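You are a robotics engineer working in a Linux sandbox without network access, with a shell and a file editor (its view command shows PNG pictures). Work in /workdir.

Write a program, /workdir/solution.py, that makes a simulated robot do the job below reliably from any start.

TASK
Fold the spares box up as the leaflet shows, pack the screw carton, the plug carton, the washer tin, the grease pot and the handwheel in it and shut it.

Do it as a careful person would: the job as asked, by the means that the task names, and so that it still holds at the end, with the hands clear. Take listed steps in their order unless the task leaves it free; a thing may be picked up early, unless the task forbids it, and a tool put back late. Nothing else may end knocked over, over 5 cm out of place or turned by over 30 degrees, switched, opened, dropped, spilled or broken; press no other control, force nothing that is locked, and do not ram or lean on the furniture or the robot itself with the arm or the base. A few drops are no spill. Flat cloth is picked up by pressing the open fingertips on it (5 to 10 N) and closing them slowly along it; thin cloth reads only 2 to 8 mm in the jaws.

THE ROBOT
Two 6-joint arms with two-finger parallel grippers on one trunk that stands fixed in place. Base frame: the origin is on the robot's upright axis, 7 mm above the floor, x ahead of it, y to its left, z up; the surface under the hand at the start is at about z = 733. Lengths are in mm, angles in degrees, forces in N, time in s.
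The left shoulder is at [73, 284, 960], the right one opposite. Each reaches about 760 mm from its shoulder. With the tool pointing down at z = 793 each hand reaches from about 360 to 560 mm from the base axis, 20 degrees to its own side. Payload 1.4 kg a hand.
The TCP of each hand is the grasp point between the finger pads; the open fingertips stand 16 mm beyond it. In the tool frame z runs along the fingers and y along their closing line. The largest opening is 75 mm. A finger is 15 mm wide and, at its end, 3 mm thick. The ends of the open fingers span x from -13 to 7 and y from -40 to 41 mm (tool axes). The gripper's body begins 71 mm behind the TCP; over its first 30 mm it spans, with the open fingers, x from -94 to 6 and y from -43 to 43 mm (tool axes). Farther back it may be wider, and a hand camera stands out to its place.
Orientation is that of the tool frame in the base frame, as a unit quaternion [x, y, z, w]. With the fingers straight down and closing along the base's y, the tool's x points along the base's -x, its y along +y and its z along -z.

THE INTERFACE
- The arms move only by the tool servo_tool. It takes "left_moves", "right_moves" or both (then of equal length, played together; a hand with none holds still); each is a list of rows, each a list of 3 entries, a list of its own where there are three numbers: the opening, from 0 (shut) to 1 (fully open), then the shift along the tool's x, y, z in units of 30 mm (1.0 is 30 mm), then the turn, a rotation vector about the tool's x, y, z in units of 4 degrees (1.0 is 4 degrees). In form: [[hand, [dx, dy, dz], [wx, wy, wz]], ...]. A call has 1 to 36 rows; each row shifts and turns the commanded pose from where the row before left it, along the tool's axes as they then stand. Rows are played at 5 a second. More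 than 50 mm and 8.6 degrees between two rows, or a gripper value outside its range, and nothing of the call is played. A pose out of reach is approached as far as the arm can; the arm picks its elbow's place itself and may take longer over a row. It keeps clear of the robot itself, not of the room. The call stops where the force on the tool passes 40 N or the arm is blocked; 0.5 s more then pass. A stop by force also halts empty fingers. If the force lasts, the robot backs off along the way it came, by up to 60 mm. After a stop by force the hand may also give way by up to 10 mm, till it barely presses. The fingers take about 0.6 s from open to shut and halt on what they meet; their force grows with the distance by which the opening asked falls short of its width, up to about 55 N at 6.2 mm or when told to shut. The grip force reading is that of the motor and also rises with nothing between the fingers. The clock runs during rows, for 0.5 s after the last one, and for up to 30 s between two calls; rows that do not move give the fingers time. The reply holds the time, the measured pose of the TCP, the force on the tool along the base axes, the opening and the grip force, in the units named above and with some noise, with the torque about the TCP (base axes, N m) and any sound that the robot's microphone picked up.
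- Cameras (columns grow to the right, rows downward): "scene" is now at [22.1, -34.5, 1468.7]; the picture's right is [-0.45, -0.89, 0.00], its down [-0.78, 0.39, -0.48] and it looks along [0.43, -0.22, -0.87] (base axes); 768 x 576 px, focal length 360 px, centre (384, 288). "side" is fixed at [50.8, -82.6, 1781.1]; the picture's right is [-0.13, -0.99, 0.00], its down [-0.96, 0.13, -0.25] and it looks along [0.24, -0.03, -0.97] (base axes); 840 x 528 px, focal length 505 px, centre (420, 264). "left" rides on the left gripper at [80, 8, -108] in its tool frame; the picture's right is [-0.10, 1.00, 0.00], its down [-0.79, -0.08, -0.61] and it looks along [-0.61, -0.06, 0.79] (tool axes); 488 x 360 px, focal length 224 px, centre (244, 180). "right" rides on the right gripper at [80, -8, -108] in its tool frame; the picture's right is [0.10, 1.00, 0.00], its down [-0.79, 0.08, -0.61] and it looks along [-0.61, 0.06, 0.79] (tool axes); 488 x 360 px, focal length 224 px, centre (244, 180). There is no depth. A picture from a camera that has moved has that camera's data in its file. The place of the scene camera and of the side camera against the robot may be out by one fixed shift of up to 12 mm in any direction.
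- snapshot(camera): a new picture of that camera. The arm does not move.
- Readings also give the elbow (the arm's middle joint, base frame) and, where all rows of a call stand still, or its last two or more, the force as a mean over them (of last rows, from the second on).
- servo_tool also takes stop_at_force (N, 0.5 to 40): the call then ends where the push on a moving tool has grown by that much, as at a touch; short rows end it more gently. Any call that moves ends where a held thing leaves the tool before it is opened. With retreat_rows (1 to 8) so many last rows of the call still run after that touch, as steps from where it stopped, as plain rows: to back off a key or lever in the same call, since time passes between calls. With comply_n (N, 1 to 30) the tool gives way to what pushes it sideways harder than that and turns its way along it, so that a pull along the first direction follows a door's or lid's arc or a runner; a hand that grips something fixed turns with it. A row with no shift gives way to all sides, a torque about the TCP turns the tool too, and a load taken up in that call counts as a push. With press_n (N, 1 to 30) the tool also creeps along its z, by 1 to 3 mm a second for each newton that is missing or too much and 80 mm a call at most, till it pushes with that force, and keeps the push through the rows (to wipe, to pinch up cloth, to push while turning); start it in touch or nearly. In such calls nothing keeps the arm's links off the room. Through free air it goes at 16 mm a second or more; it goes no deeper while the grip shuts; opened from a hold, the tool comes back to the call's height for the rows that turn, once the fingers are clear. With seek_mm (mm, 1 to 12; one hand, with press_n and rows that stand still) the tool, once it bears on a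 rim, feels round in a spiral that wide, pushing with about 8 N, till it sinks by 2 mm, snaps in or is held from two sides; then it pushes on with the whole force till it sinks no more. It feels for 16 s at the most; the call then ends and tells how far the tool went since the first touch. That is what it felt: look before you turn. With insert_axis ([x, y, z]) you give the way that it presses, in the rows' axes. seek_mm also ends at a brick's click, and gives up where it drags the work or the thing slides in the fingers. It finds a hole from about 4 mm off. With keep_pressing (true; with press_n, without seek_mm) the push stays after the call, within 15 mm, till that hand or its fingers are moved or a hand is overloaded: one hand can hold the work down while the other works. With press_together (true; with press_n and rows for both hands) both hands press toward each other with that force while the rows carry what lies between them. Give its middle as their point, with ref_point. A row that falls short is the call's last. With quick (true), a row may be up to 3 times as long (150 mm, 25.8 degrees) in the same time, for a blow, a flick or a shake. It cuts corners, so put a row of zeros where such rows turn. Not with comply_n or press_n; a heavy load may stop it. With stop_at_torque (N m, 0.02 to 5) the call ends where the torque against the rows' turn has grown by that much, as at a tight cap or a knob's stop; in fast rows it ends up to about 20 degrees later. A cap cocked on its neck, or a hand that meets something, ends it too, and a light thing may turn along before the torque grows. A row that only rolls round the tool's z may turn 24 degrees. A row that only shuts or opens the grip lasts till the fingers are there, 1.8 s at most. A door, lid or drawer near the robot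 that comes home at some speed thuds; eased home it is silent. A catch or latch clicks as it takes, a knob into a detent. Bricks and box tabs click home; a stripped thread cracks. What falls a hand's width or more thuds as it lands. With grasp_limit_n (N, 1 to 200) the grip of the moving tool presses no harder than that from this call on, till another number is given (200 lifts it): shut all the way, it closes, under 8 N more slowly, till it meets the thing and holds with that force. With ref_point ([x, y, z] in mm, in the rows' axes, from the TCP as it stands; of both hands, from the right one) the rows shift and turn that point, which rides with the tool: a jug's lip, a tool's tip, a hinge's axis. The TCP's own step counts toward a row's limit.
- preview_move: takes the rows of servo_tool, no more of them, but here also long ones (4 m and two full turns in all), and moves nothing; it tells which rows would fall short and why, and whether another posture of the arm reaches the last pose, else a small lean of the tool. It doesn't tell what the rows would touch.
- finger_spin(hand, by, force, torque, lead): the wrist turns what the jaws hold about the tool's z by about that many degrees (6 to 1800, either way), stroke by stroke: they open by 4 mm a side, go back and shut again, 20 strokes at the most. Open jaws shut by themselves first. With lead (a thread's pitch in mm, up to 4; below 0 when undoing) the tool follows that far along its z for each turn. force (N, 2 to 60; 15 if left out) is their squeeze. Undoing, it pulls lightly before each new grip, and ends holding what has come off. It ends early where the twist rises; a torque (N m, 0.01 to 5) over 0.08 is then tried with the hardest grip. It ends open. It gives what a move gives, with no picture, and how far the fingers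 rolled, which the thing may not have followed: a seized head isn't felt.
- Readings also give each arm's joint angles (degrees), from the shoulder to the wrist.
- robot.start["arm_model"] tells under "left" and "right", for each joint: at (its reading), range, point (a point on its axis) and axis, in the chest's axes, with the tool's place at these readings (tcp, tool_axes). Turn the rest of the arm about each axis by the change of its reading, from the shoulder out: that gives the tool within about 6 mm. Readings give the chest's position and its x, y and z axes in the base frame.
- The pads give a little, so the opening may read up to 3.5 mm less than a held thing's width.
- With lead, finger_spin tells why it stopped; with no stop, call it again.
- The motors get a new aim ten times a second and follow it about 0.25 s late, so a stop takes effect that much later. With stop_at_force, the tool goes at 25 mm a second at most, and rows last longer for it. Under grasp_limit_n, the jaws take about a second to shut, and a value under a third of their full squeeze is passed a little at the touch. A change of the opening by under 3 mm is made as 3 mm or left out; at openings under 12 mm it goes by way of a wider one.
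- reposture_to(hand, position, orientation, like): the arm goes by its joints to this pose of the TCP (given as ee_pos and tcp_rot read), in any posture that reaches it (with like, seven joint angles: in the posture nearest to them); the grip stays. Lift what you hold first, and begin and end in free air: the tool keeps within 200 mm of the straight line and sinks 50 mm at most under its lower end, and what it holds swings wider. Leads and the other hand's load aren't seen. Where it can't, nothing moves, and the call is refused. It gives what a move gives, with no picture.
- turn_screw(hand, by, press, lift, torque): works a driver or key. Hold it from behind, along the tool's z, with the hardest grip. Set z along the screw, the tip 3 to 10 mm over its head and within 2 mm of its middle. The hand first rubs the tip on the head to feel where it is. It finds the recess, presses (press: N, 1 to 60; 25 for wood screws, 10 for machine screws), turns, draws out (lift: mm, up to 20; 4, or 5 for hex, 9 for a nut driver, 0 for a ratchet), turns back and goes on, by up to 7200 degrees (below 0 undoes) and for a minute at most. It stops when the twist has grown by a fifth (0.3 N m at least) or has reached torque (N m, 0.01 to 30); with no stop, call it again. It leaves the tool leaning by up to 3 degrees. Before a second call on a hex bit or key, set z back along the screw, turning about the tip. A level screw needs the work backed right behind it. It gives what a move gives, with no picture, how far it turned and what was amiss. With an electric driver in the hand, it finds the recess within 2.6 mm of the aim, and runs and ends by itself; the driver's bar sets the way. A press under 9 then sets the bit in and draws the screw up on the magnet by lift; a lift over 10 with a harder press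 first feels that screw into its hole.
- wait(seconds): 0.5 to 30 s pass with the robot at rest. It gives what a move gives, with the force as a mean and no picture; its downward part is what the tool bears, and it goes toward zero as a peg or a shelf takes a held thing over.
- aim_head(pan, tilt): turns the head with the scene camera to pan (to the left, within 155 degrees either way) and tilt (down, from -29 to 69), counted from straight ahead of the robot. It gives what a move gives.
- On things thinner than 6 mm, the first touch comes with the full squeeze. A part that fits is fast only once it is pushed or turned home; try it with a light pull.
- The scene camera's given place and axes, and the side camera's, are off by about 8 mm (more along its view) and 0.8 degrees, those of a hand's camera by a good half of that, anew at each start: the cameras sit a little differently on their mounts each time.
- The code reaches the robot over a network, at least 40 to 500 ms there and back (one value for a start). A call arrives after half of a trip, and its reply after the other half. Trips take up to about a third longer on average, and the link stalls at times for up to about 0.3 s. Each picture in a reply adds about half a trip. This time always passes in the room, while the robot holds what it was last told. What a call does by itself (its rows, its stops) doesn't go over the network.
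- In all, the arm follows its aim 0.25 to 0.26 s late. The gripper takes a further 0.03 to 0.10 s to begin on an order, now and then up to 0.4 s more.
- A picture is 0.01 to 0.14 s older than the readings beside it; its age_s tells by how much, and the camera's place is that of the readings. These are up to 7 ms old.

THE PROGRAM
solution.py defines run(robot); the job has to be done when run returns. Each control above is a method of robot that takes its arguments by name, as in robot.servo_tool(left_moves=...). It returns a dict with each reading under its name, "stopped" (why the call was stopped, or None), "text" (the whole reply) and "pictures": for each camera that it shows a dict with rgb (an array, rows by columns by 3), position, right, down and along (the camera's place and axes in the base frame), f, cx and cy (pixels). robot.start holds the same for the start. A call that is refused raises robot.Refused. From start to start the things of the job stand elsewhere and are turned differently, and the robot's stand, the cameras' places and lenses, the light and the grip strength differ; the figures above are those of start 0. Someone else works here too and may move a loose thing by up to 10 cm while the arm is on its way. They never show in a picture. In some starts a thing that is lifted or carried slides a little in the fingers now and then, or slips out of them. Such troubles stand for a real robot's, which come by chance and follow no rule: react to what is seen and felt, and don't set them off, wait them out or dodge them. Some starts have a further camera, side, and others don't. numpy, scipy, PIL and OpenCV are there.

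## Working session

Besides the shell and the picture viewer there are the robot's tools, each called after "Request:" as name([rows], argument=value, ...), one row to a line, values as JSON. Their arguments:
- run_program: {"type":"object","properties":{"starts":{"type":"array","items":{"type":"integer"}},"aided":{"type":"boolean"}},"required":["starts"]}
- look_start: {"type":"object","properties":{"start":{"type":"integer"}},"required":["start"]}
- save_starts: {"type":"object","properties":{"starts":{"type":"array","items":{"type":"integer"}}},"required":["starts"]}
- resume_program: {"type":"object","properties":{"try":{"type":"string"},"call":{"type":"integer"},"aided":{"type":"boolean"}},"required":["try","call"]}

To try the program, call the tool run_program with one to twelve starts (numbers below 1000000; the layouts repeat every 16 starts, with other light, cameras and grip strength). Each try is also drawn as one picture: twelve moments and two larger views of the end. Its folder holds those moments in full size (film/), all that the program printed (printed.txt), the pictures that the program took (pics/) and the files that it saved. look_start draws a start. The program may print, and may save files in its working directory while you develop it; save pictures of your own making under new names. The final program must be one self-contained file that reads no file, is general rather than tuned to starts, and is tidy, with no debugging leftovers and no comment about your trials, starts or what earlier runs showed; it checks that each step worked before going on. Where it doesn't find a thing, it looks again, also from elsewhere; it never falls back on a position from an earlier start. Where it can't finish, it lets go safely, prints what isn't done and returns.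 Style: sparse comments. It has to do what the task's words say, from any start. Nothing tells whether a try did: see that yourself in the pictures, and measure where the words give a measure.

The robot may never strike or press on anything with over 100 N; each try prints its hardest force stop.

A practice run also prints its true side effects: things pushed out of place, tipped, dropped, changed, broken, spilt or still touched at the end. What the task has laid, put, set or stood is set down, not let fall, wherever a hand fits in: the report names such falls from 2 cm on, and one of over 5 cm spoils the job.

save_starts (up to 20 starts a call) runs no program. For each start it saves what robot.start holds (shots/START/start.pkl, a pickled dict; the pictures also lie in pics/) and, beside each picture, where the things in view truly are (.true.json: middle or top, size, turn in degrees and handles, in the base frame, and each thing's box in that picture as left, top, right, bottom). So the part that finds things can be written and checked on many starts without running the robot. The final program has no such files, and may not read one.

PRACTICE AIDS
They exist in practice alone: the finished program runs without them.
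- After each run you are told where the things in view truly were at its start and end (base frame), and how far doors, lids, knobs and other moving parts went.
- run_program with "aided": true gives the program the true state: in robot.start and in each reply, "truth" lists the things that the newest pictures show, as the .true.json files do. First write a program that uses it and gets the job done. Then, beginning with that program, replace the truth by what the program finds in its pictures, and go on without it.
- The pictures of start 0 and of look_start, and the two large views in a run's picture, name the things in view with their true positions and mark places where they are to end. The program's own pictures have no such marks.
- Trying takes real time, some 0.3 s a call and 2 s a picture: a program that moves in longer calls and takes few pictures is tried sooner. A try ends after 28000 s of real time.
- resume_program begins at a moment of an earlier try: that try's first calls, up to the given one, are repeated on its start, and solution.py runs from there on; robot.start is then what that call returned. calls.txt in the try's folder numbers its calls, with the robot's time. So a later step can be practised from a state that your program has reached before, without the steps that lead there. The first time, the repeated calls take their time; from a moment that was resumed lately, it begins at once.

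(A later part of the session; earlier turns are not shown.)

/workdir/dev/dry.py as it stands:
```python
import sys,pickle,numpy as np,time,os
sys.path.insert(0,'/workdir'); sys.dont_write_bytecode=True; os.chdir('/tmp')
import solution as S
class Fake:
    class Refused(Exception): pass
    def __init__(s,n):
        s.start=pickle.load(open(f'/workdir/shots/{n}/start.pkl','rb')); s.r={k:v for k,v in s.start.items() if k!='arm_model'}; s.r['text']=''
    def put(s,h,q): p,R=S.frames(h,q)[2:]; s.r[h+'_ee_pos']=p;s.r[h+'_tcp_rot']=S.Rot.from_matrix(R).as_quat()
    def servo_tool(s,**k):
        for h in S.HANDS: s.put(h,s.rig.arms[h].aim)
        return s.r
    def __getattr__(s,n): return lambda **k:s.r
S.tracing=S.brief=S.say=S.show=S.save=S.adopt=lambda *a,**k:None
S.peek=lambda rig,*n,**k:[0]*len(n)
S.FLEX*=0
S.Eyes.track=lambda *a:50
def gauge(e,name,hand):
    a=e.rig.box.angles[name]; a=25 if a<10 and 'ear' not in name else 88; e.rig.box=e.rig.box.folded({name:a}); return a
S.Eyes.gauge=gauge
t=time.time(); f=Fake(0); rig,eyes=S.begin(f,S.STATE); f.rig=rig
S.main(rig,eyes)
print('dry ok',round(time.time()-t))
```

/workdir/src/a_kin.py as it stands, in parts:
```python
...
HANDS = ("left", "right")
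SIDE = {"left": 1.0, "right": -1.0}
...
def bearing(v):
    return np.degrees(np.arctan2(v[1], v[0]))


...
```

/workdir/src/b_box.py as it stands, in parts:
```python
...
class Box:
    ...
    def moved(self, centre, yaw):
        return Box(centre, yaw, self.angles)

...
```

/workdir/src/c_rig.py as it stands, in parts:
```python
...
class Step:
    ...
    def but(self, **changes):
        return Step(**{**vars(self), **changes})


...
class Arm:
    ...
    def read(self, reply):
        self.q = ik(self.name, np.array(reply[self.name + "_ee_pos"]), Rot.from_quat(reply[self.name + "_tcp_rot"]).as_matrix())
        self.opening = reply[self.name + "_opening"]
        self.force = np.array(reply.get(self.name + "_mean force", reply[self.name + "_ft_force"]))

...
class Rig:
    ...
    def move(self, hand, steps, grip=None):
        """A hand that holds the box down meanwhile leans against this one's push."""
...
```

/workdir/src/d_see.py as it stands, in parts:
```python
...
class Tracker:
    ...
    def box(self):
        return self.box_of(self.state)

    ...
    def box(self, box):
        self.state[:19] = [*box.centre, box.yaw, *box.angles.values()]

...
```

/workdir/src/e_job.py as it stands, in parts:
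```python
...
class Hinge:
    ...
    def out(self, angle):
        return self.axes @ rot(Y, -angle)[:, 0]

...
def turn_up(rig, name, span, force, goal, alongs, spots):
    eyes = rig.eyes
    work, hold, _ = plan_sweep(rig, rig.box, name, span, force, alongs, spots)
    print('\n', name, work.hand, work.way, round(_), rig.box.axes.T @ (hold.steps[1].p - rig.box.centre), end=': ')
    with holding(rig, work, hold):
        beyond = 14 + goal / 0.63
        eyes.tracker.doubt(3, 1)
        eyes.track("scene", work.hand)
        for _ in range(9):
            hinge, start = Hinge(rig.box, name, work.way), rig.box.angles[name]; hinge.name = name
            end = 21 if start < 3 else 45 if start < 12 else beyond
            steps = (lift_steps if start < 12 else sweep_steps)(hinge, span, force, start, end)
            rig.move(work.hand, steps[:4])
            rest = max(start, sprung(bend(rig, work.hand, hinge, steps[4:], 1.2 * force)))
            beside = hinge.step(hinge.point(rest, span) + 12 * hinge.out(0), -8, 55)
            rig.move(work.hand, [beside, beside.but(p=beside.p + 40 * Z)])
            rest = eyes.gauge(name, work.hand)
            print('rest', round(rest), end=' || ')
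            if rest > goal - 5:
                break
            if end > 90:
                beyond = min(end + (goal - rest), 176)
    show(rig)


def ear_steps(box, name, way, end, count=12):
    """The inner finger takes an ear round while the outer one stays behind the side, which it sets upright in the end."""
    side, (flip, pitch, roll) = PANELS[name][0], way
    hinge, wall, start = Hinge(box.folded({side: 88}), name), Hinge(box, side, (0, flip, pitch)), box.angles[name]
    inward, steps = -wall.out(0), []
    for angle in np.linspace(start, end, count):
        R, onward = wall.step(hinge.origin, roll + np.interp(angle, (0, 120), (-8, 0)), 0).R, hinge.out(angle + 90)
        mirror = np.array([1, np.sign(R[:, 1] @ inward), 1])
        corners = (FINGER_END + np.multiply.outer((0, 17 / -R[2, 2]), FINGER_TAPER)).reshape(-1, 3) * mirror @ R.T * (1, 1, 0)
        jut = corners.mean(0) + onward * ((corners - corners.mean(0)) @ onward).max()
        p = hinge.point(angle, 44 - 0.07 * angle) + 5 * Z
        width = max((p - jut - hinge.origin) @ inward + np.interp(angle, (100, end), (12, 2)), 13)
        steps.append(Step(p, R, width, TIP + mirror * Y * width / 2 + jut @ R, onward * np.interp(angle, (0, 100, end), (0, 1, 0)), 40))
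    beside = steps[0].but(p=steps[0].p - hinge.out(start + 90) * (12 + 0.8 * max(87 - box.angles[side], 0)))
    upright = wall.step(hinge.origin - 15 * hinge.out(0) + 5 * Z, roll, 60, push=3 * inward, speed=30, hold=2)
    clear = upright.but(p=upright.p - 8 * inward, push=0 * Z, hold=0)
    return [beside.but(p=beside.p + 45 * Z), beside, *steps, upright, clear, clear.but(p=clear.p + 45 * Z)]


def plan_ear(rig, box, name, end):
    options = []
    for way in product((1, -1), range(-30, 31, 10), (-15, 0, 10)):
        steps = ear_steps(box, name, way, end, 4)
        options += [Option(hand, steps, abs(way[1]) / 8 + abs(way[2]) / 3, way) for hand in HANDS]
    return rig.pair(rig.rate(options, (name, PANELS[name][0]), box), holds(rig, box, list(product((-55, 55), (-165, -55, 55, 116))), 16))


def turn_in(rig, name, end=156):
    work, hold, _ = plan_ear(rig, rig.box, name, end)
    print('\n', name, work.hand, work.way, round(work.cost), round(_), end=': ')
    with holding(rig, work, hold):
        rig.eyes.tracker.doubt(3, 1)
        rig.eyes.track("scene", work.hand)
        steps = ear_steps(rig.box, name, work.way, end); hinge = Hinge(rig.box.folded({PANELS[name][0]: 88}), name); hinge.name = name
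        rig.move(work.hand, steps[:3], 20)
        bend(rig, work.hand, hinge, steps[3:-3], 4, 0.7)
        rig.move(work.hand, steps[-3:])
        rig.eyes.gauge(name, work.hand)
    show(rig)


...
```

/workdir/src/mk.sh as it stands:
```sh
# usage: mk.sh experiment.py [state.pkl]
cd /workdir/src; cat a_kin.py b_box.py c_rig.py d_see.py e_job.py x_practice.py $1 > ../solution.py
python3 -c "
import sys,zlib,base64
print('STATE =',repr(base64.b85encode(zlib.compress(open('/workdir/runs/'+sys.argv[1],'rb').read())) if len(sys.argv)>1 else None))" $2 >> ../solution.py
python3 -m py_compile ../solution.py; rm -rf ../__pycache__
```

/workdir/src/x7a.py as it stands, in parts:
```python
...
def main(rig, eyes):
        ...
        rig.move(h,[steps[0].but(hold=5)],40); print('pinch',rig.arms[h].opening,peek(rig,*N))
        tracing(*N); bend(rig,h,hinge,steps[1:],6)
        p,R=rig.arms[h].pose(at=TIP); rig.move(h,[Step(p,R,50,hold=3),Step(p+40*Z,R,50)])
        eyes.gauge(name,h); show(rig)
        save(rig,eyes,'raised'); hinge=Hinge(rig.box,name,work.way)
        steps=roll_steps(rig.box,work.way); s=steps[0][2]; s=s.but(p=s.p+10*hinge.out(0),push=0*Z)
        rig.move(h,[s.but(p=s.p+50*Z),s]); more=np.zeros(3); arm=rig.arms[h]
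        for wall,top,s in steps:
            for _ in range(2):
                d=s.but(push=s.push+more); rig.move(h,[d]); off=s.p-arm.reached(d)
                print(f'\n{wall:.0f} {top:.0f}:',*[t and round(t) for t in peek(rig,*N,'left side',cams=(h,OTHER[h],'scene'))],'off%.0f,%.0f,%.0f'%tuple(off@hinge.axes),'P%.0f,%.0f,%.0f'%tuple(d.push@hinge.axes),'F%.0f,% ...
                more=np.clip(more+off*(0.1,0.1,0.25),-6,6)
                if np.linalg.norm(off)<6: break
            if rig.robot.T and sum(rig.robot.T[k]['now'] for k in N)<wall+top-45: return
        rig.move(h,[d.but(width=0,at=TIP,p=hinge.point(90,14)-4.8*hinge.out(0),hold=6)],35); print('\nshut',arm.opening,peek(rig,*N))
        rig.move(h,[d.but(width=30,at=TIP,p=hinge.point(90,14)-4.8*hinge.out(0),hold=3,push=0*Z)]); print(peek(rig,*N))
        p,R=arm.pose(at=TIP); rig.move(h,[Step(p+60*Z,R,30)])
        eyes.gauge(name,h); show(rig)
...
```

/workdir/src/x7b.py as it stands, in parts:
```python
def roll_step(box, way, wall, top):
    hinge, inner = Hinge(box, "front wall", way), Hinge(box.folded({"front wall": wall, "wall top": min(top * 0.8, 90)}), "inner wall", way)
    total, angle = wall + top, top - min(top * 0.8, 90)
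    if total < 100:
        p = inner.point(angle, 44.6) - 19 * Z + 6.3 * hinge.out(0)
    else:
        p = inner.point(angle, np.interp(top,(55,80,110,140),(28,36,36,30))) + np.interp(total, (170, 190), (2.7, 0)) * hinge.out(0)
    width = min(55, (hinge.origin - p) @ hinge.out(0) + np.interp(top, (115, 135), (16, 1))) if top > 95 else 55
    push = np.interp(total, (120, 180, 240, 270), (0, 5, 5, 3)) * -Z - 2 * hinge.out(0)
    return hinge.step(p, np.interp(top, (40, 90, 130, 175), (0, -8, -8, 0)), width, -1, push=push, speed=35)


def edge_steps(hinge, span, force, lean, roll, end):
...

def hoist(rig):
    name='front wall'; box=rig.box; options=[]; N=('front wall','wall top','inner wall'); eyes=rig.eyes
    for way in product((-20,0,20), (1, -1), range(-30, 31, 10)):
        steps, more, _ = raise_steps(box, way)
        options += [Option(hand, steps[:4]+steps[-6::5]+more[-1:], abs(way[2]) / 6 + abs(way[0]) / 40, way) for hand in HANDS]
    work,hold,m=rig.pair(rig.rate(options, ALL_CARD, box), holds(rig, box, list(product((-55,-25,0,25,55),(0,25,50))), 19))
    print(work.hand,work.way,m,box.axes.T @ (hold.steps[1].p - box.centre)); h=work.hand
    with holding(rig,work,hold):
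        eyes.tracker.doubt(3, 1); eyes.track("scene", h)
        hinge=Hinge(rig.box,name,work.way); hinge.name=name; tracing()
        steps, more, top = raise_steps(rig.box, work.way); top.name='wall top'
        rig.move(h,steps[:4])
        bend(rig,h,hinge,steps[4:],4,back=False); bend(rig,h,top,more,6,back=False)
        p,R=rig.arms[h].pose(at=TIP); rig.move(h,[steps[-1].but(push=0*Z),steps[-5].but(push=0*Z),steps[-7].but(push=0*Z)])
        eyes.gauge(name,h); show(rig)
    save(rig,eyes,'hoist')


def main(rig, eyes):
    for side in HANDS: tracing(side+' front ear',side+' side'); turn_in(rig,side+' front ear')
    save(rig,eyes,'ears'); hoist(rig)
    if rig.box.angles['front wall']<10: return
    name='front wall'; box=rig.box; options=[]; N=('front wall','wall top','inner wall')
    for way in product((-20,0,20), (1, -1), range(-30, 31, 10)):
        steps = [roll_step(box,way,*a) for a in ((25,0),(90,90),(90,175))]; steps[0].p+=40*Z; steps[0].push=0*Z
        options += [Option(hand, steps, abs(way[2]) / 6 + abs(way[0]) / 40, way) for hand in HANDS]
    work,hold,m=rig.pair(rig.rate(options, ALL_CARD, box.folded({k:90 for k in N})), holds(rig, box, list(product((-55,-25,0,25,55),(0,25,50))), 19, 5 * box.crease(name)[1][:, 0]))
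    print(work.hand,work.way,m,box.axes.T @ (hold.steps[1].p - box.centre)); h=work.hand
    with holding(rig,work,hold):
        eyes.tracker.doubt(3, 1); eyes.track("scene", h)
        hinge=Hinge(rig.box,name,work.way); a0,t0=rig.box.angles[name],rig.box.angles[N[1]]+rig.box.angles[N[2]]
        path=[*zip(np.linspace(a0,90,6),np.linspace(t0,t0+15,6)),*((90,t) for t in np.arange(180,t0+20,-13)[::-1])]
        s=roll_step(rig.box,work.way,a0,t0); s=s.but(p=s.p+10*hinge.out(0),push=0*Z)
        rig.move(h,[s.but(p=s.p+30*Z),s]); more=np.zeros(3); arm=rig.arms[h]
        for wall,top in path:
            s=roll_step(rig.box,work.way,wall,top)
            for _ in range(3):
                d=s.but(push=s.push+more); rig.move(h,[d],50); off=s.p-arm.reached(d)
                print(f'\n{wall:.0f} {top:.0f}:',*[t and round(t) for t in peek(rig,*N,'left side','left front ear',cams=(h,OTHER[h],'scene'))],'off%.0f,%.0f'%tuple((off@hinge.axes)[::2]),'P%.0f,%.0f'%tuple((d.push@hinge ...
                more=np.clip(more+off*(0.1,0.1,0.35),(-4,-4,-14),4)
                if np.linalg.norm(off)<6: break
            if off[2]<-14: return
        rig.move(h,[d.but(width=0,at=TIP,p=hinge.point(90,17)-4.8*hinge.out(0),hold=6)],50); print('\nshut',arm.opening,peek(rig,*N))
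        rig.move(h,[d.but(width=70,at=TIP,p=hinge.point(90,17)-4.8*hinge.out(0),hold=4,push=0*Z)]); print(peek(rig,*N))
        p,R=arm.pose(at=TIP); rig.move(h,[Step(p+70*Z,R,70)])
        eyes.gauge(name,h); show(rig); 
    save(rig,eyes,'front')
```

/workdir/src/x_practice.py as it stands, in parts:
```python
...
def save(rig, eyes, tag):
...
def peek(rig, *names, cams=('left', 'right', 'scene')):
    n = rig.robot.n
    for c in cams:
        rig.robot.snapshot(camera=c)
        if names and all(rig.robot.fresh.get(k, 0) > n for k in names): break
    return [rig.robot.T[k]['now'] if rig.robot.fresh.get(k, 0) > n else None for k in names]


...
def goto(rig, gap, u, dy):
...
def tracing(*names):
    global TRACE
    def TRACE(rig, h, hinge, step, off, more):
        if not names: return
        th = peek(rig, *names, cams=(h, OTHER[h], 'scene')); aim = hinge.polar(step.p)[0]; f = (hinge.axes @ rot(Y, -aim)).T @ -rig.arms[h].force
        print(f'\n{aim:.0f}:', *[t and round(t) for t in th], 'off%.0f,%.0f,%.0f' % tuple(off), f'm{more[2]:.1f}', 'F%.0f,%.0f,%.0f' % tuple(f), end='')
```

```bash
cd /workdir/src && sed -i 's/bend(rig, work.hand, hinge, steps\[3:-3\], 4, 0.7)/bend(rig, work.hand, hinge, steps[3:-3], 4, 0.7, False)/; s/hinge.origin - 15 \* hinge.out(0) + 5 \* Z, roll, 60/hinge.origin - 20 * hinge.out(0) + 5 * Z, roll, 72/' e_job.py && sh mk.sh x7b.py 046_start12/ears.pkl && python3 ../dev/dry.py | cut -c1-200 | head -3
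```

```text
 left front ear right (1, 0, 0) 0 -14: peak 156 more 1.1 n11 
 right front ear left (-1, -20, 0) 2 -13: peak 154 more -0.0 n11 right (-20, 1, 30) -26.727103751831013 [55. -0.  3.]
```

Request:
resume_program(try="046_start12", call=325, aided=true)

```text
start 12: the program ran to its end; ended at 727 s after 107 calls; force stops 0; side effects: none; picture: runs/060_start12/film.png
truly, at the start (base frame, mm): spares box middle [340.0, 34.0, 742.0], turned 44.0 degrees; screw carton middle [490.0, -228.0, 752.0], turned -105.0 degrees; spares box inside top [339.0, 35.0, 744.0], turned 44.0 degrees; plug carton middle [673.0, -34.0, 752.0], turned -43.0 degrees; washer tin middle [559.0, -162.0, 751.0], turned 178.0 degrees; grease pot middle [594.0, -225.0, 753.0], turned -139.0 degrees; handwheel middle [603.0, 69.0, 753.0], turned 52.0 degrees; spares box back wall middle [259.0, 117.0, 742.0], turned to -0.0 degrees (shut 90.0, open 0.0); spares box left front ear middle [332.0, -138.0, 742.0], turned to -0.0 degrees (shut 90.0, open 0.0); spares box right side middle [430.0, 122.0, 742.0], turned to 0.0 degrees (shut 90.0, open 0.0); spares box right back ear middle [349.0, 205.0, 742.0], turned to 0.0 degrees (shut 90.0, open 0.0); leaflet middle [459.0, 287.0, 888.0], turned -51.0 degrees; spares box left side middle [250.0, -54.0, 742.0], turned to 0.0 degrees (shut 90.0, open 0.0); spares box left back ear middle [169.0, 29.0, 742.0], turned to 0.0 degrees (shut 90.0, open 0.0); spares box front wall middle [421.0, -49.0, 742.0], turned to -0.0 degrees (shut 90.0, open 0.0); spares box lid middle [181.0, 196.0, 742.0], turned to 0.0 degrees (shut 90.0, open 0.0)
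truly, at the end (base frame, mm): spares box middle [354.0, 27.0, 742.0], turned 53.0 degrees; screw carton middle [490.0, -228.0, 752.0], turned -105.0 degrees; spares box inside top [353.0, 28.0, 744.0], turned 53.0 degrees; plug carton middle [673.0, -34.0, 752.0], turned -43.0 degrees; washer tin middle [559.0, -162.0, 751.0], turned 178.0 degrees; grease pot middle [594.0, -225.0, 753.0], turned -139.0 degrees; handwheel middle [642.0, 34.0, 753.0], turned 51.0 degrees; spares box right back ear middle [323.0, 149.0, 769.0], turned to 70.1 degrees (shut 90.0, open 0.0); spares box right side middle [417.0, 111.0, 767.0], turned to 83.8 degrees (shut 90.0, open 0.0); spares box back wall middle [261.0, 97.0, 742.0], turned to 0.0 degrees (shut 90.0, open 0.0); spares box right front ear middle [472.0, 33.0, 770.0], turned to 86.0 degrees (shut 90.0, open 0.0); spares box left side middle [292.0, -56.0, 767.0], turned to 83.7 degrees (shut 90.0, open 0.0); spares box left back ear middle [199.0, 13.0, 767.0], turned to 1.0 degrees (shut 90.0, open 0.0); spares box front wall middle [447.0, -42.0, 742.0], turned to 0.0 degrees (shut 90.0, open 0.0); spares box left front ear middle [381.0, -86.0, 770.0], turned to 87.7 degrees (shut 90.0, open 0.0); leaflet middle [459.0, 287.0, 888.0], turned -51.0 degrees
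truly, parts that move: spares box back wall turns from 90 (shut) to 0 (open) degrees: -0 at the start, -0 to -0 on the way, 0 at the end; spares box left front ear turns from 90 (shut) to 0 (open) degrees: -0 at the start, -0 to 156.6 on the way, 87.7 at the end; spares box right side turns from 90 (shut) to 0 (open) degrees: 0 at the start, 0 to 85.3 on the way, 83.8 at the end; spares box right back ear turns from 90 (shut) to 0 (open) degrees: 0 at the start, 0 to 70.1 on the way, 70.1 at the end; spares box left side turns from 90 (shut) to 0 (open) degrees: 0 at the start, 0 to 84.5 on the way, 83.7 at the end; spares box left back ear turns from 90 (shut) to 0 (open) degrees: 0 at the start, 0 to 1 on the way, 1 at the end; spares box front wall turns from 90 (shut) to 0 (open) degrees: -0 at the start, -0 to 7 on the way, 0 at the end; spares box lid turns from 90 (shut) to 0 (open) degrees: 0 at the start, 0 to 0 on the way, 0 at the end

 left front ear right (1, 0, 0) 0 -14: 
81: 85 76 off3,-1,-1 m0.0 F0,0,0
89: 91 76 off4,-2,-1 m-0.3 F0,-1,1
96: 95 76 off4,-2,-0 m-0.6 F2,-0,1
103: 101 76 off4,-2,0 m-0.7 F0,-1,1
111: 107 76 off3,-2,0 m-0.7 F1,-1,-0
118: 112 77 off3,-1,2 m-0.7 F0,-1,0
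126: 119 78 off3,0,2 m-0.3 F-1,-1,4
133: 130 81 off4,0,0 m0.1 F0,-0,2
141: 136 82 off5,1,2 m0.2 F-1,-1,4
148: 145 83 off6,-0,-0 m0.6 F-1,-1,3
156: 157 84 off6,-1,-1 m0.6 F2,-0,-1peak 158 more 0.3 n11 156 r30 y-2 a145 F2,0,-1 H19 | SHOW  ([354.0, 28.0], 53.0, 0) [365.9  23.7 741. ] 53.0 ls=84/84 lfe=88/88 rs=84/84 rfe=79/79 rbe=70/70

 right front ear left (-1, -20, 0) 2 -13: 
86: 99 84 off2,3,-6 m0.0 F1,-0,4
93: 89 83 off2,-1,4 m-1.5 F1,0,3
100: 100 83 off3,-1,1 m-0.6 F1,-1,4
107: 110 83 off2,1,-3 m-0.5 F3,-0,4
114: 109 82 off2,-1,2 m-1.2 F1,0,3
121: 116 82 off2,-1,1 m-0.7 F2,-0,2
128: 121 81 off3,-0,2 m-0.5 F3,1,2
135: 129 83 off3,-0,1 m0.0 F3,0,3
142: 139 84 off4,-1,-0 m0.3 F3,0,3
149: 145 83 off5,-1,-1 m0.3 F3,1,2
156: 153 85 off6,-1,-0 m0.1 F4,-1,1peak 156 more 0.1 n11 153 r28 y5 a149 F4,-1,1 H17 | SHOW  ([354.0, 28.0], 53.0, 0) [366.2  23.4 741.2] 52.8 ls=84/84 lfe=88/88 rs=84/84 rfe=86/86 rbe=70/70
<ears@82>
right (-20, 1, 30) -26.57095888712271 [55. -0.  3.]
slip 11 [ 32.9  -6.7 -14.2] slip 0 [ -2.1  16.9 -41.1] SHOW  ([355.0, 27.0], 53.0, 0) [367.3  22.4 741.2] 53.1 ls=84/84 lfe=88/88 rs=84/84 rfe=86/86 rbe=70/70
<hoist@107>
```

```bash
cd /workdir/src && python3 - <<'EOF'
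s=open('x7b.py').read()
s=s.replace("    for side in HANDS: tracing(side+' front ear',side+' side'); turn_in(rig,side+' front ear')\n    save(rig,eyes,'ears'); hoist(rig)\n","    hoist(rig)\n")
s=s.replace("        rig.move(h,steps[:4])\n","""        first=edge_steps(hinge,100.5,2.5,7.5,-20,8); low=first[3].but(p=first[3].p+5*Z,push=-4*hinge.out(0),speed=15,hold=0)
        rig.move(h,first); print(peek(rig,*N)); rig.move(h,[low,low.but(p=low.p+9*hinge.out(0),push=0*Z)]); print(peek(rig,*N))
        rig.move(h,steps[1:4]); print(peek(rig,*N))
""")
open('x7b.py','w').write(s)
EOF
sh mk.sh x7b.py 060_start12/ears.pkl && python3 ../dev/dry.py | cut -c1-200 | head -3; tail -1 ../runs/060_start12/calls.txt | cut -c1-80
```

```text
right (-20, 1, 30) -26.57095888712271 [55. -0.  3.]
[0, 0, 0]
[0, 0, 0]
432 727.2 s servo_tool
```

Request:
resume_program(try="060_start12", call=407, aided=true)

```text
start 12: the program ran to its end; ended at 848 s after 164 calls; force stops 0; side effects: none; picture: runs/061_start12/film.png
truly, at the start (base frame, mm): spares box middle [340.0, 34.0, 742.0], turned 44.0 degrees; screw carton middle [490.0, -228.0, 752.0], turned -105.0 degrees; spares box inside top [339.0, 35.0, 744.0], turned 44.0 degrees; plug carton middle [673.0, -34.0, 752.0], turned -43.0 degrees; washer tin middle [559.0, -162.0, 751.0], turned 178.0 degrees; grease pot middle [594.0, -225.0, 753.0], turned -139.0 degrees; handwheel middle [603.0, 69.0, 753.0], turned 52.0 degrees; spares box back wall middle [259.0, 117.0, 742.0], turned to -0.0 degrees (shut 90.0, open 0.0); spares box left front ear middle [332.0, -138.0, 742.0], turned to -0.0 degrees (shut 90.0, open 0.0); spares box right side middle [430.0, 122.0, 742.0], turned to 0.0 degrees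 (shut 90.0, open 0.0); spares box right back ear middle [349.0, 205.0, 742.0], turned to 0.0 degrees (shut 90.0, open 0.0); leaflet middle [459.0, 287.0, 888.0], turned -51.0 degrees; spares box left side middle [250.0, -54.0, 742.0], turned to 0.0 degrees (shut 90.0, open 0.0); spares box left back ear middle [169.0, 29.0, 742.0], turned to 0.0 degrees (shut 90.0, open 0.0); spares box front wall middle [421.0, -49.0, 742.0], turned to -0.0 degrees (shut 90.0, open 0.0); spares box lid middle [181.0, 196.0, 742.0], turned to 0.0 degrees (shut 90.0, open 0.0)
truly, at the end (base frame, mm): spares box middle [357.0, 25.0, 742.0], turned 53.0 degrees; screw carton middle [490.0, -228.0, 752.0], turned -105.0 degrees; spares box inside top [356.0, 26.0, 744.0], turned 53.0 degrees; plug carton middle [673.0, -34.0, 752.0], turned -43.0 degrees; washer tin middle [559.0, -162.0, 751.0], turned 178.0 degrees; grease pot middle [594.0, -225.0, 753.0], turned -139.0 degrees; handwheel middle [642.0, 34.0, 753.0], turned 51.0 degrees; spares box right back ear middle [326.0, 146.0, 769.0], turned to 70.0 degrees (shut 90.0, open 0.0); spares box back wall middle [264.0, 95.0, 742.0], turned to 0.2 degrees (shut 90.0, open 0.0); spares box right side middle [420.0, 108.0, 767.0], turned to 83.8 degrees (shut 90.0, open 0.0); spares box left back ear middle [202.0, 12.0, 767.0], turned to 1.0 degrees (shut 90.0, open 0.0); spares box lid middle [176.0, 162.0, 742.0], turned to -0.2 degrees (shut 90.0, open 0.0); spares box right lid wing middle [243.0, 257.0, 742.0], turned to 0.0 degrees (shut 90.0, open 0.0); spares box left side middle [294.0, -58.0, 767.0], turned to 83.7 degrees (shut 90.0, open 0.0); spares box right front ear middle [474.0, 30.0, 770.0], turned to 86.0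 degrees (shut 90.0, open 0.0); spares box inner wall middle [437.0, -36.0, 799.0], turned to 70.8 degrees (shut 90.0, open 0.0)
truly, parts that move: spares box back wall turns from 90 (shut) to 0 (open) degrees: -0 at the start, -0 to 2 on the way, 0.2 at the end; spares box left front ear turns from 90 (shut) to 0 (open) degrees: -0 at the start, -0 to 156.6 on the way, 87.7 at the end; spares box right side turns from 90 (shut) to 0 (open) degrees: 0 at the start, 0 to 89.4 on the way, 83.8 at the end; spares box right back ear turns from 90 (shut) to 0 (open) degrees: 0 at the start, 0 to 70.1 on the way, 70 at the end; spares box left side turns from 90 (shut) to 0 (open) degrees: 0 at the start, 0 to 89.4 on the way, 83.7 at the end; spares box left back ear turns from 90 (shut) to 0 (open) degrees: 0 at the start, 0 to 1 on the way, 1 at the end; spares box front wall turns from 90 (shut) to 0 (open) degrees: -0 at the start, -0 to 92.3 on the way, 53.1 at the end; spares box lid turns from 90 (shut) to 0 (open) degrees: 0 at the start, -0.3 to 0 on the way, -0.2 at the end
right (-20, 1, 30) -26.57095888712271 [55. -0.  3.]
[3.8, 2.2, 1.8]
[0.1, 0.9, 1.0]
[0.1, 0.8, 0.9]
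peak 98 more 1.0 n20 91 r85 y-19 a99 F-1,-2,5 H26 | peak 67 more -0.4 n4 60 r105 y-19 a144 F-6,-3,-1 H27 | SHOW  ([355.0, 27.0], 53.0, 0) [365.9  23.4 741.2] 53.0 fw=52/52 wt=28/28 iw=2/2 ls=83/83 lfe=88/88 rs=83/83 rfe=86/86 rbe=70/70
<hoist@49>
right (-20, 1, 10) -14.723794585997036 [25. 50.  3.]

51 29: 56 29 2 None 88 off5,5 P-2,0 F0,1
51 29: 56 29 2 None 88 off5,3 P-2,2 F-1,0
51 29: 54 29 2 None 88 off3,-2 P-1,3 F-3,-0
59 32: 60 29 2 None 88 off-2,-4 P-1,2 F-2,-0
59 32: 60 29 2 None 88 off-2,-3 P-1,1 F-0,-0
67 35: 68 32 2 None 88 off-2,3 P-1,-1 F-1,1
75 38: 76 32 2 None 88 off-2,1 P-1,1 F-2,-0
82 41: 86 32 2 None 89 off-2,1 P-1,1 F-3,-1
90 44: 91 36 3 None 94 off-5,0 P-2,0 F-4,-0
90 50: 91 40 4 None 94 off-4,-1 P-2,-0 F-1,-0
90 63: 91 51 6 83 98 off-6,-0 P-3,-2 F-4,-2
90 76: 92 60 9 83 107 off-9,-0 P-3,-3 F-5,-3
90 76: 92 64 10 83 107 off-4,1 P-4,-3 F-3,-3
90 89: 92 63 12 83 107 off-4,-6 P-4,-3 F-5,-5
90 89: 92 63 14 83 107 off-4,-5 P-5,-6 F-4,-7
90 89: 92 64 16 83 107 off-4,-4 P-5,-7 F-4,-9
90 102: 92 60 29 84 107 off-6,-9 P-6,-9 F-8,-13
90 102: 92 59 31 84 107 off-6,-8 P-6,-12 F-9,-16
90 102: 92 60 33 85 107 off-6,-7 P-7,-15 F-9,-18
90 115: 91 57 41 86 106 off-3,-12 P-7,-17 F-8,-23
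90 115: 91 54 48 86 105 off-3,-10 P-8,-19 F-8,-24
90 115: 91 54 52 87 105 off-3,-8 P-8,-19 F-8,-24
90 128: 84 53 80 88 89 off3,26 P-8,-19 F-5,-12
90 128: 84 51 82 89 89 off3,26 P-7,-10 F-6,-5
90 128: 84 50 83 89 89 off2,25 P-6,-1 F-5,3
90 141: 85 26 112 89 89 off-0,25 P-6,-1 F-4,11
90 141: 86 24 114 89 89 off-1,25 P-6,-1 F-5,5
90 141: 86 22 116 89 89 off-1,25 P-5,-1 F-3,7
90 154: 86 20 118 89 89 off2,21 P-5,-1 F-7,7
90 154: 86 20 118 89 89 off2,21 P-5,-1 F-5,6
90 154: 86 20 118 89 89 off2,21 P-4,-1 F-5,5
90 167: 86 20 118 89 89 off5,18 P-4,0 F-4,4
90 167: 86 20 118 89 89 off5,17 P-3,0 F-3,5
90 167: 86 20 118 89 89 off5,17 P-2,0 F-4,4
90 180: 86 20 118 89 89 off8,14 P-2,1 F-3,5
90 180: 86 20 118 89 89 off9,14 P-1,1 F-2,4
90 180: 86 20 118 89 89 off9,14 P-1,1 F-3,4
shut 34.7 [86.0, 20.0, 119.0]
[56.0, 28.2, 70.9]
SHOW  ([357.0, 25.0], 53.0, 0) [368.1  20.7 740.8] 52.6 fw=53/53 wt=29/29 iw=71/72 ls=84/84 lfe=88/88 rs=84/83 rfe=86/86 rbe=70/70
<front@164>
```

```bash
cd /workdir/src && cat x6.py | head -30; python3 - <<'EOF'
s=open('x7b.py').read()
s=s.replace("def main(rig, eyes):\n    hoist(rig)\n","""def main(rig, eyes):
    for side in HANDS: turn_up(rig,side+' side',49,6.5,96,(-40,-20,0,20,40),list(product((50*SIDE[side],),(-55,0,55))))
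    save(rig,eyes,'sides')
    for side in HANDS: turn_in(rig,side+' front ear')
    save(rig,eyes,'ears')
    front(rig,eyes)


def front(rig, eyes):
    hoist(rig)
""").replace("np.interp(top,(55,80,110,140),(28,36,36,30))","np.interp(top,(90,120,150),(27,31,28))").replace("if off[2]<-14: return","if abs(off[2])>14: return")
open('x7b.py','w').write(s)
s=open('e_job.py').read()
s=s.replace("if rest > goal - 5:","if rest > goal - 7:").replace("for _ in range(9):\n            hinge, start","for _ in range(2):\n            hinge, start")
open('e_job.py','w').write(s)
EOF
sh mk.sh x7b.py 041_start12/sides.pkl && python3 ../dev/dry.py | cut -c1-200 | head -8
```

```text
def main(robot):
    import pickle
    rig = practice(robot, None); rng=np.random.default_rng(0); L=[]; b=rig.box
    for h in HANDS: rig.park(h)
    L.append(dict(h='scene',p=robot.snapshot(camera='scene')['pictures']['scene']))
    for h in HANDS:
        O=[]
        for i in range(400):
            R=leaning(rng.uniform(0,360),rng.uniform(0,360),rng.uniform(0,38))
            aim=b.at(*[(-100,-140),(100,-140),(110,130),(0,-100)][i%4],0); view=R@(-.5,0,.87)
            if view[2]>-.6: continue
            p=aim-view*rng.uniform(220,330)-R@(80,0,-108)
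            if p[2]>rig.z+80: O.append(Option(h,[Step(p,R,OPEN,0*Z)]))
        rig.rate(O,alone=False); O=[o for o in O if o.merit>-10][:22]; a=rig.arms[h]
        while O:
            o=min(O,key=lambda o:np.abs(a.joints(o.steps[0].p,o.steps[0].R)-a.aim).max()); O.remove(o)
            try: rig.travel(h,o.steps[0])
            except Failed as e: print(str(e)[-70:]); continue
            q1=a.q; a.read(robot.wait(seconds=.5))
            L.append(dict(h=h,q=a.q,q1=q1,aim=a.aim,told=a.told,lead=a.lead,w=a.opening,p=robot.snapshot(camera=h)['pictures'][h]))
        rig.park(h)
    pickle.dump((rig.T,L),open('cal.pkl','wb')); print(len(L))

 left side right (20, 1, 0) -38 [50.  0.  3.]: peak 166 more 0.5 n7 rest 88 || peak 174 more 0.5 n7 rest 88 || 
 right side left (20, -1, -30) -40 [-50.  -0.   3.]: peak 166 more 1.1 n7 rest 88 || peak 174 more 1.1 n7 rest 88 || 
 left front ear right (1, 0, 0) 0 -11: peak 156 more 1.6 n11 
 right front ear left (-1, -30, 0) 4 -25: peak 154 more 0.8 n11 right (-20, 1, 30) -26.961613289881026 [55. 50.  3.]
[0, 0, 0]
[0, 0, 0]
[0, 0, 0]
```

Request:
resume_program(try="041_start12", call=208, aided=true)

```text
start 12: the program ran to its end; ended at 541 s after 101 calls; force stops 0; side effects: none; picture: runs/062_start12/film.png
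truly, at the start (base frame, mm): spares box middle [340.0, 34.0, 742.0], turned 44.0 degrees; screw carton middle [490.0, -228.0, 752.0], turned -105.0 degrees; spares box inside top [339.0, 35.0, 744.0], turned 44.0 degrees; plug carton middle [673.0, -34.0, 752.0], turned -43.0 degrees; washer tin middle [559.0, -162.0, 751.0], turned 178.0 degrees; grease pot middle [594.0, -225.0, 753.0], turned -139.0 degrees; handwheel middle [603.0, 69.0, 753.0], turned 52.0 degrees; spares box back wall middle [259.0, 117.0, 742.0], turned to -0.0 degrees (shut 90.0, open 0.0); spares box left front ear middle [332.0, -138.0, 742.0], turned to -0.0 degrees (shut 90.0, open 0.0); spares box right side middle [430.0, 122.0, 742.0], turned to 0.0 degrees (shut 90.0, open 0.0); spares box right back ear middle [349.0, 205.0, 742.0], turned to 0.0 degrees (shut 90.0, open 0.0); leaflet middle [459.0, 287.0, 888.0], turned -51.0 degrees; spares box left side middle [250.0, -54.0, 742.0], turned to 0.0 degrees (shut 90.0, open 0.0); spares box left back ear middle [169.0, 29.0, 742.0], turned to 0.0 degrees (shut 90.0, open 0.0); spares box front wall middle [421.0, -49.0, 742.0], turned to -0.0 degrees (shut 90.0, open 0.0); spares box lid middle [181.0, 196.0, 742.0], turned to 0.0 degrees (shut 90.0, open 0.0)
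truly, at the end (base frame, mm): spares box middle [355.0, 27.0, 742.0], turned 53.0 degrees; screw carton middle [490.0, -228.0, 752.0], turned -105.0 degrees; spares box inside top [354.0, 28.0, 744.0], turned 53.0 degrees; plug carton middle [673.0, -34.0, 752.0], turned -43.0 degrees; washer tin middle [559.0, -162.0, 751.0], turned 178.0 degrees; grease pot middle [594.0, -225.0, 753.0], turned -139.0 degrees; handwheel middle [603.0, 69.0, 753.0], turned 52.0 degrees; spares box right back ear middle [339.0, 186.0, 768.0], turned to -43.0 degrees (shut 90.0, open 0.0); spares box back wall middle [262.0, 96.0, 742.0], turned to -0.0 degrees (shut 90.0, open 0.0); spares box right side middle [415.0, 106.0, 767.0], turned to 94.9 degrees (shut 90.0, open 0.0); spares box lid middle [173.0, 163.0, 742.0], turned to 0.0 degrees (shut 90.0, open 0.0); spares box right lid wing middle [240.0, 258.0, 742.0], turned to 0.0 degrees (shut 90.0, open 0.0); spares box left back ear middle [197.0, -4.0, 767.0], turned to -41.9 degrees (shut 90.0, open 0.0); spares box left side middle [295.0, -54.0, 767.0], turned to 92.0 degrees (shut 90.0, open 0.0); leaflet middle [459.0, 287.0, 888.0], turned -51.0 degrees; spares box left lid wing middle [101.0, 72.0, 742.0], turned to 0.0 degrees (shut 90.0, open 0.0)
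truly, parts that move: spares box back wall turns from 90 (shut) to 0 (open) degrees: -0 at the start, -0 to 0.7 on the way, -0 at the end; spares box left front ear turns from 90 (shut) to 0 (open) degrees: -0 at the start, -77.9 to 149.3 on the way, 81 at the end; spares box right side turns from 90 (shut) to 0 (open) degrees: 0 at the start, 0 to 161 on the way, 94.9 at the end; spares box right back ear turns from 90 (shut) to 0 (open) degrees: 0 at the start, -78.6 to 0 on the way, -43 at the end; spares box left side turns from 90 (shut) to 0 (open) degrees: 0 at the start, 0 to 160.8 on the way, 92 at the end; spares box left back ear turns from 90 (shut) to 0 (open) degrees: 0 at the start, -77.9 to 0 on the way, -41.9 at the end; spares box front wall turns from 90 (shut) to 0 (open) degrees: -0 at the start, -1.9 to -0 on the way, -0 at the end; spares box lid turns from 90 (shut) to 0 (open) degrees: 0 at the start, 0 to 0.1 on the way, 0 at the end

 left side right (20, 1, 0) -38 [50.  0.  3.]: peak 161 more 7.8 n15 161 r34 y21 a162 F-2,-1,23 H27 | rest 94 || SHOW  ([356.0, 26.0], 53.0, 0) [369.3  20.3 739.8] 53.3 ls=94/94 lfe=-42/-42 lbe=-42/-42 rs=83/83 rfe=-7/-7 rbe=-7/-7

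 right side left (20, -1, -30) -41 [-50.  -0.   3.]: peak 157 more 7.8 n15 161 r31 y27 a160 F-5,-5,27 H21 | rest 95 || SHOW  ([355.0, 27.0], 53.0, 0) [368.6  21.4 739.5] 53.4 ls=94/94 lfe=-42/-42 lbe=-42/-42 rs=95/95 rfe=-43/-43 rbe=-43/-42
<sides@69>

 left front ear right (1, 0, 0) 0 -11: peak 153 more 1.4 n13 149 r24 y-6 a157 F1,0,2 H22 | SHOW  ([355.0, 27.0], 53.0, 0) [368.9  21.2 739.6] 53.4 ls=92/92 lfe=81/81 lbe=-42/-43 rs=95/95 rfe=-43/-44 rbe=-43/-43

ERR Failed('the two hands cannot get there together') ['main:1380', 'turn_in:1149', 'plan_ear:1145', 'pair:474']
```

```bash
cd /workdir && cat dev/P.py dev/w1.py; cat > dev/t1.py <<'EOF'
import sys; sys.argv=sys.argv[:1]
exec(open('/workdir/dev/dry.py').read().split('S.main')[0])
m,B,h=rig.bench[0]
for gap,u,dy in [(30,-215,15),(45,-215,15),(45,-215,5),(45,-180,15),(60,-180,10),(45,-180,0)]:
    b=rig.box.moved(B@(m@B[:,0]+h[0]-271-gap,u,rig.box.centre[2]),S.bearing(B[:,0])+dy)
    try: w,hh,mm=S.plan_ear(rig,b,'right front ear',156); print(gap,u,dy,w.hand,w.way,mm)
    except S.Failed as e: print(gap,u,dy,e)
EOF
cd src; sh mk.sh x7b.py 062_start12/sides.pkl; python3 ../dev/t1.py
```

```text
import sys,pickle,time,os
sys.dont_write_bytecode=True
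for _f in ('a_kin','b_box','c_rig','d_see','e_job'): exec(compile(open(f'/workdir/src/{_f}.py').read(),f'/workdir/src/{_f}.py','exec'))
np.set_printoptions(precision=1,suppress=True,linewidth=200)
from ut import truth
def scene(n):
    """rig for a layout, in the true frame"""
    class R: start=pickle.load(open(f'/workdir/shots/{n}/start.pkl','rb'))
    rig=Rig(R); T=truth(n); b=T['spares box']; z=b['foot_top_z'][0]; rig.box=Box([*b['centre'][:2],z],b['yaw'])
    v=View('scene',R.start['pictures']['scene']); rig.bench,rig.walls=find_room(v,v.lens(np.zeros(7)),z)
    m,A,h=rig.walls[2]; B=rig.bench[0][1]
    u=(np.array(T['leaflet']['centre'])@B)[1] if 'leaflet' in T else (rig.bench[0][0]@B)[1]-rig.bench[0][2][1]+570
    rig.walls[2]=(m+B[:,1]*(u-m@B[:,1]),A,h)
    for a in rig.arms.values(): a.doubt=0
    for k,s in spares().items():
        if k in T: s.foot,s.yaw=np.r_[T[k]['centre'][:2],z],T[k]['yaw']; rig.spares[k]=s
    rig.B=B; rig.byaw=bearing(B[:,0]); rig.wall=(rig.bench[0][0]@B)[0]+rig.bench[0][2][0]; rig.end=(rig.bench[0][0]@B)[1]-rig.bench[0][2][1]; rig.leaf=u-210
    return rig
from P import *
r=scene(int(sys.argv[1])); r.spares={}; name=sys.argv[2]+' side'
spots=list(product((-50,-15,15,50),(-55,-25,0,25,55))); t0=time.time()
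for dy in (-15,0,15,30):
  for gap in (25,70,115):
    print('dy',dy,'gap',gap,end=': ')
    for u in (-220,-150,-80,-10):
        b=Box(r.B@(r.wall-121-150-gap,u,0)+Z*741,r.byaw+dy)
        try: w,h,m=plan_sweep(r,b,name,49,6.5,(-40,-20,0,20,40),spots); print(f'{m:4.0f}{w.hand[0]}{w.way[0]:4}{w.way[2]:4} h%4.0f%4.0f'%tuple((h.steps[1].p-b.centre)@b.axes)[:2],end=' | ')
        except Failed: print(' '*23,end=' | ')
    print()
print(time.time()-t0)
30 -215 15 the two hands cannot get there together
45 -215 15 left (-1, -30, 10) -39.63348671491977
45 -215 5 left (-1, -30, 10) -24.87083022842311
45 -180 15 left (-1, -20, 10) -39.137097172827175
60 -180 10 left (-1, -30, 0) -17.95218815815641
45 -180 0 left (-1, -20, 0) -19.568528598748685
```

```bash
cd /workdir/src && python3 - <<'EOF'
s=open('x7b.py').read()
a=s.index('def main'); b=s.index('def front(')
s=s[:a]+'''def main(rig, eyes):
    turn_in(rig,'left front ear',161); goto(rig,60,-180,10); turn_in(rig,'right front ear',161); goto(rig,40,-205,10)
    save(rig,eyes,'ears')
    front(rig,eyes)


'''+s[b:]
open('x7b.py','w').write(s)
EOF
sh mk.sh x7b.py 062_start12/sides.pkl && python3 ../dev/dry.py | cut -c1-200 | head -4
```

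```text
 left front ear right (1, 0, 0) 0 -11: peak 161 more 1.4 n11 drag 50 [0. 0.] 0 
 right front ear left (-1, -30, 0) 4 -18: peak 159 more 1.2 n11 drag 50 [0. 0.] 0 right (20, 1, 20) -24.392315024006976 [25. 50.  3.]
[0, 0, 0]
```

Request:
resume_program(try="062_start12", call=277, aided=true)

```text
start 12: the program ran to its end; ended at 660 s after 88 calls; force stops 1, the hardest at 44 N; side effects: spares is still touched; spares inner is still touched; picture: runs/063_start12/film.png
truly, at the start (base frame, mm): spares box middle [340.0, 34.0, 742.0], turned 44.0 degrees; screw carton middle [490.0, -228.0, 752.0], turned -105.0 degrees; spares box inside top [339.0, 35.0, 744.0], turned 44.0 degrees; plug carton middle [673.0, -34.0, 752.0], turned -43.0 degrees; washer tin middle [559.0, -162.0, 751.0], turned 178.0 degrees; grease pot middle [594.0, -225.0, 753.0], turned -139.0 degrees; handwheel middle [603.0, 69.0, 753.0], turned 52.0 degrees; spares box back wall middle [259.0, 117.0, 742.0], turned to -0.0 degrees (shut 90.0, open 0.0); spares box left front ear middle [332.0, -138.0, 742.0], turned to -0.0 degrees (shut 90.0, open 0.0); spares box right side middle [430.0, 122.0, 742.0], turned to 0.0 degrees (shut 90.0, open 0.0); spares box right back ear middle [349.0, 205.0, 742.0], turned to 0.0 degrees (shut 90.0, open 0.0); leaflet middle [459.0, 287.0, 888.0], turned -51.0 degrees; spares box left side middle [250.0, -54.0, 742.0], turned to 0.0 degrees (shut 90.0, open 0.0); spares box left back ear middle [169.0, 29.0, 742.0], turned to 0.0 degrees (shut 90.0, open 0.0); spares box front wall middle [421.0, -49.0, 742.0], turned to -0.0 degrees (shut 90.0, open 0.0); spares box lid middle [181.0, 196.0, 742.0],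 turned to 0.0 degrees (shut 90.0, open 0.0)
truly, at the end (base frame, mm): spares box middle [337.0, 33.0, 757.0], turned 48.0 degrees; screw carton middle [490.0, -228.0, 752.0], turned -105.0 degrees; spares box inside top [335.0, 35.0, 758.0], turned 48.0 degrees; plug carton middle [673.0, -34.0, 752.0], turned -43.0 degrees; washer tin middle [559.0, -162.0, 751.0], turned 178.0 degrees; grease pot middle [594.0, -225.0, 753.0], turned -139.0 degrees; handwheel middle [603.0, 69.0, 753.0], turned 52.0 degrees; spares box inner wall middle [458.0, -74.0, 798.0], turned to 35.0 degrees (shut 90.0, open 0.0); spares box wall top middle [443.0, -61.0, 779.0], turned to 3.7 degrees (shut 90.0, open 0.0); spares box front wall middle [423.0, -43.0, 774.0], turned to 0.7 degrees (shut 90.0, open 0.0); spares box back wall middle [250.0, 110.0, 743.0], turned to 6.4 degrees (shut 90.0, open 0.0); spares box right side middle [401.0, 112.0, 782.0], turned to 89.8 degrees (shut 90.0, open 0.0); spares box left front ear middle [361.0, -95.0, 797.0], turned to 45.9 degrees (shut 90.0, open 0.0); spares box right front ear middle [486.0, 33.0, 798.0], turned to 5.5 degrees (shut 90.0, open 0.0); spares box left side middle [267.0, -40.0, 782.0], turned to 90.8 degrees (shut 90.0, open 0.0); spares box left back ear middle [174.0, 18.0, 766.0], turned to -41.9 degrees (shut 90.0, open 0.0)
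truly, parts that move: spares box back wall turns from 90 (shut) to 0 (open) degrees: -0 at the start, -0 to 6.4 on the way, 6.4 at the end; spares box left front ear turns from 90 (shut) to 0 (open) degrees: -0 at the start, -77.9 to 88.7 on the way, 45.9 at the end; spares box right side turns from 90 (shut) to 0 (open) degrees: 0 at the start, 0 to 161 on the way, 89.8 at the end; spares box right back ear turns from 90 (shut) to 0 (open) degrees: 0 at the start, -78.6 to 0 on the way, -42.3 at the end; spares box left side turns from 90 (shut) to 0 (open) degrees: 0 at the start, 0 to 160.8 on the way, 90.8 at the end; spares box left back ear turns from 90 (shut) to 0 (open) degrees: 0 at the start, -77.9 to 0 on the way, -41.9 at the end; spares box front wall turns from 90 (shut) to 0 (open) degrees: -0 at the start, -5.3 to 1.9 on the way, 0.7 at the end; spares box lid turns from 90 (shut) to 0 (open) degrees: 0 at the start, 0 to 0.1 on the way, -0 at the end

 left front ear right (1, 0, 0) 0 -11: slip 43 [ 14.9  -0.6 -10. ] SHOW  ([355.0, 27.0], 54.0, 0) [369.   22.5 739.4] 53.8 fw=-1/-2 ls=94/93 lfe=47/47 lbe=-42/-42 rs=95/95 rbe=-43/-42
drag 56 [ 2. -3.] 0 
 right front ear left (-1, -30, 0) 4 -18: slip 59 [21.  -2.8  1.6] SHOW  ([308.0, 34.0], 50.0, 0) [321.8  27.4 739.4] 50.4 fw=-2/-2 ls=93/93 lfe=46/46 lbe=-42/-42 rs=95/95 rfe=5/5 rbe=-43/-43
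drag 75 [-3. -2.] 0 <ears@66>
right (0, 1, 10) -23.180611930167487 [25. 50.  3.]
[1.3, 7.4, 8.7]
[1.0, 1.4, 1.4]
[1.0, 1.3, 1.4]

ERR Failed('the arms were stopped: stopped in row 2 (left hand): the force on the tool passed its limit at 44 N (the readings are from after the stop); the commanded pose is now the measured one') ['main:1380', 'front:1384', 'hoist:1371', 'bend:1041', 'move:399', 'play:390']
```

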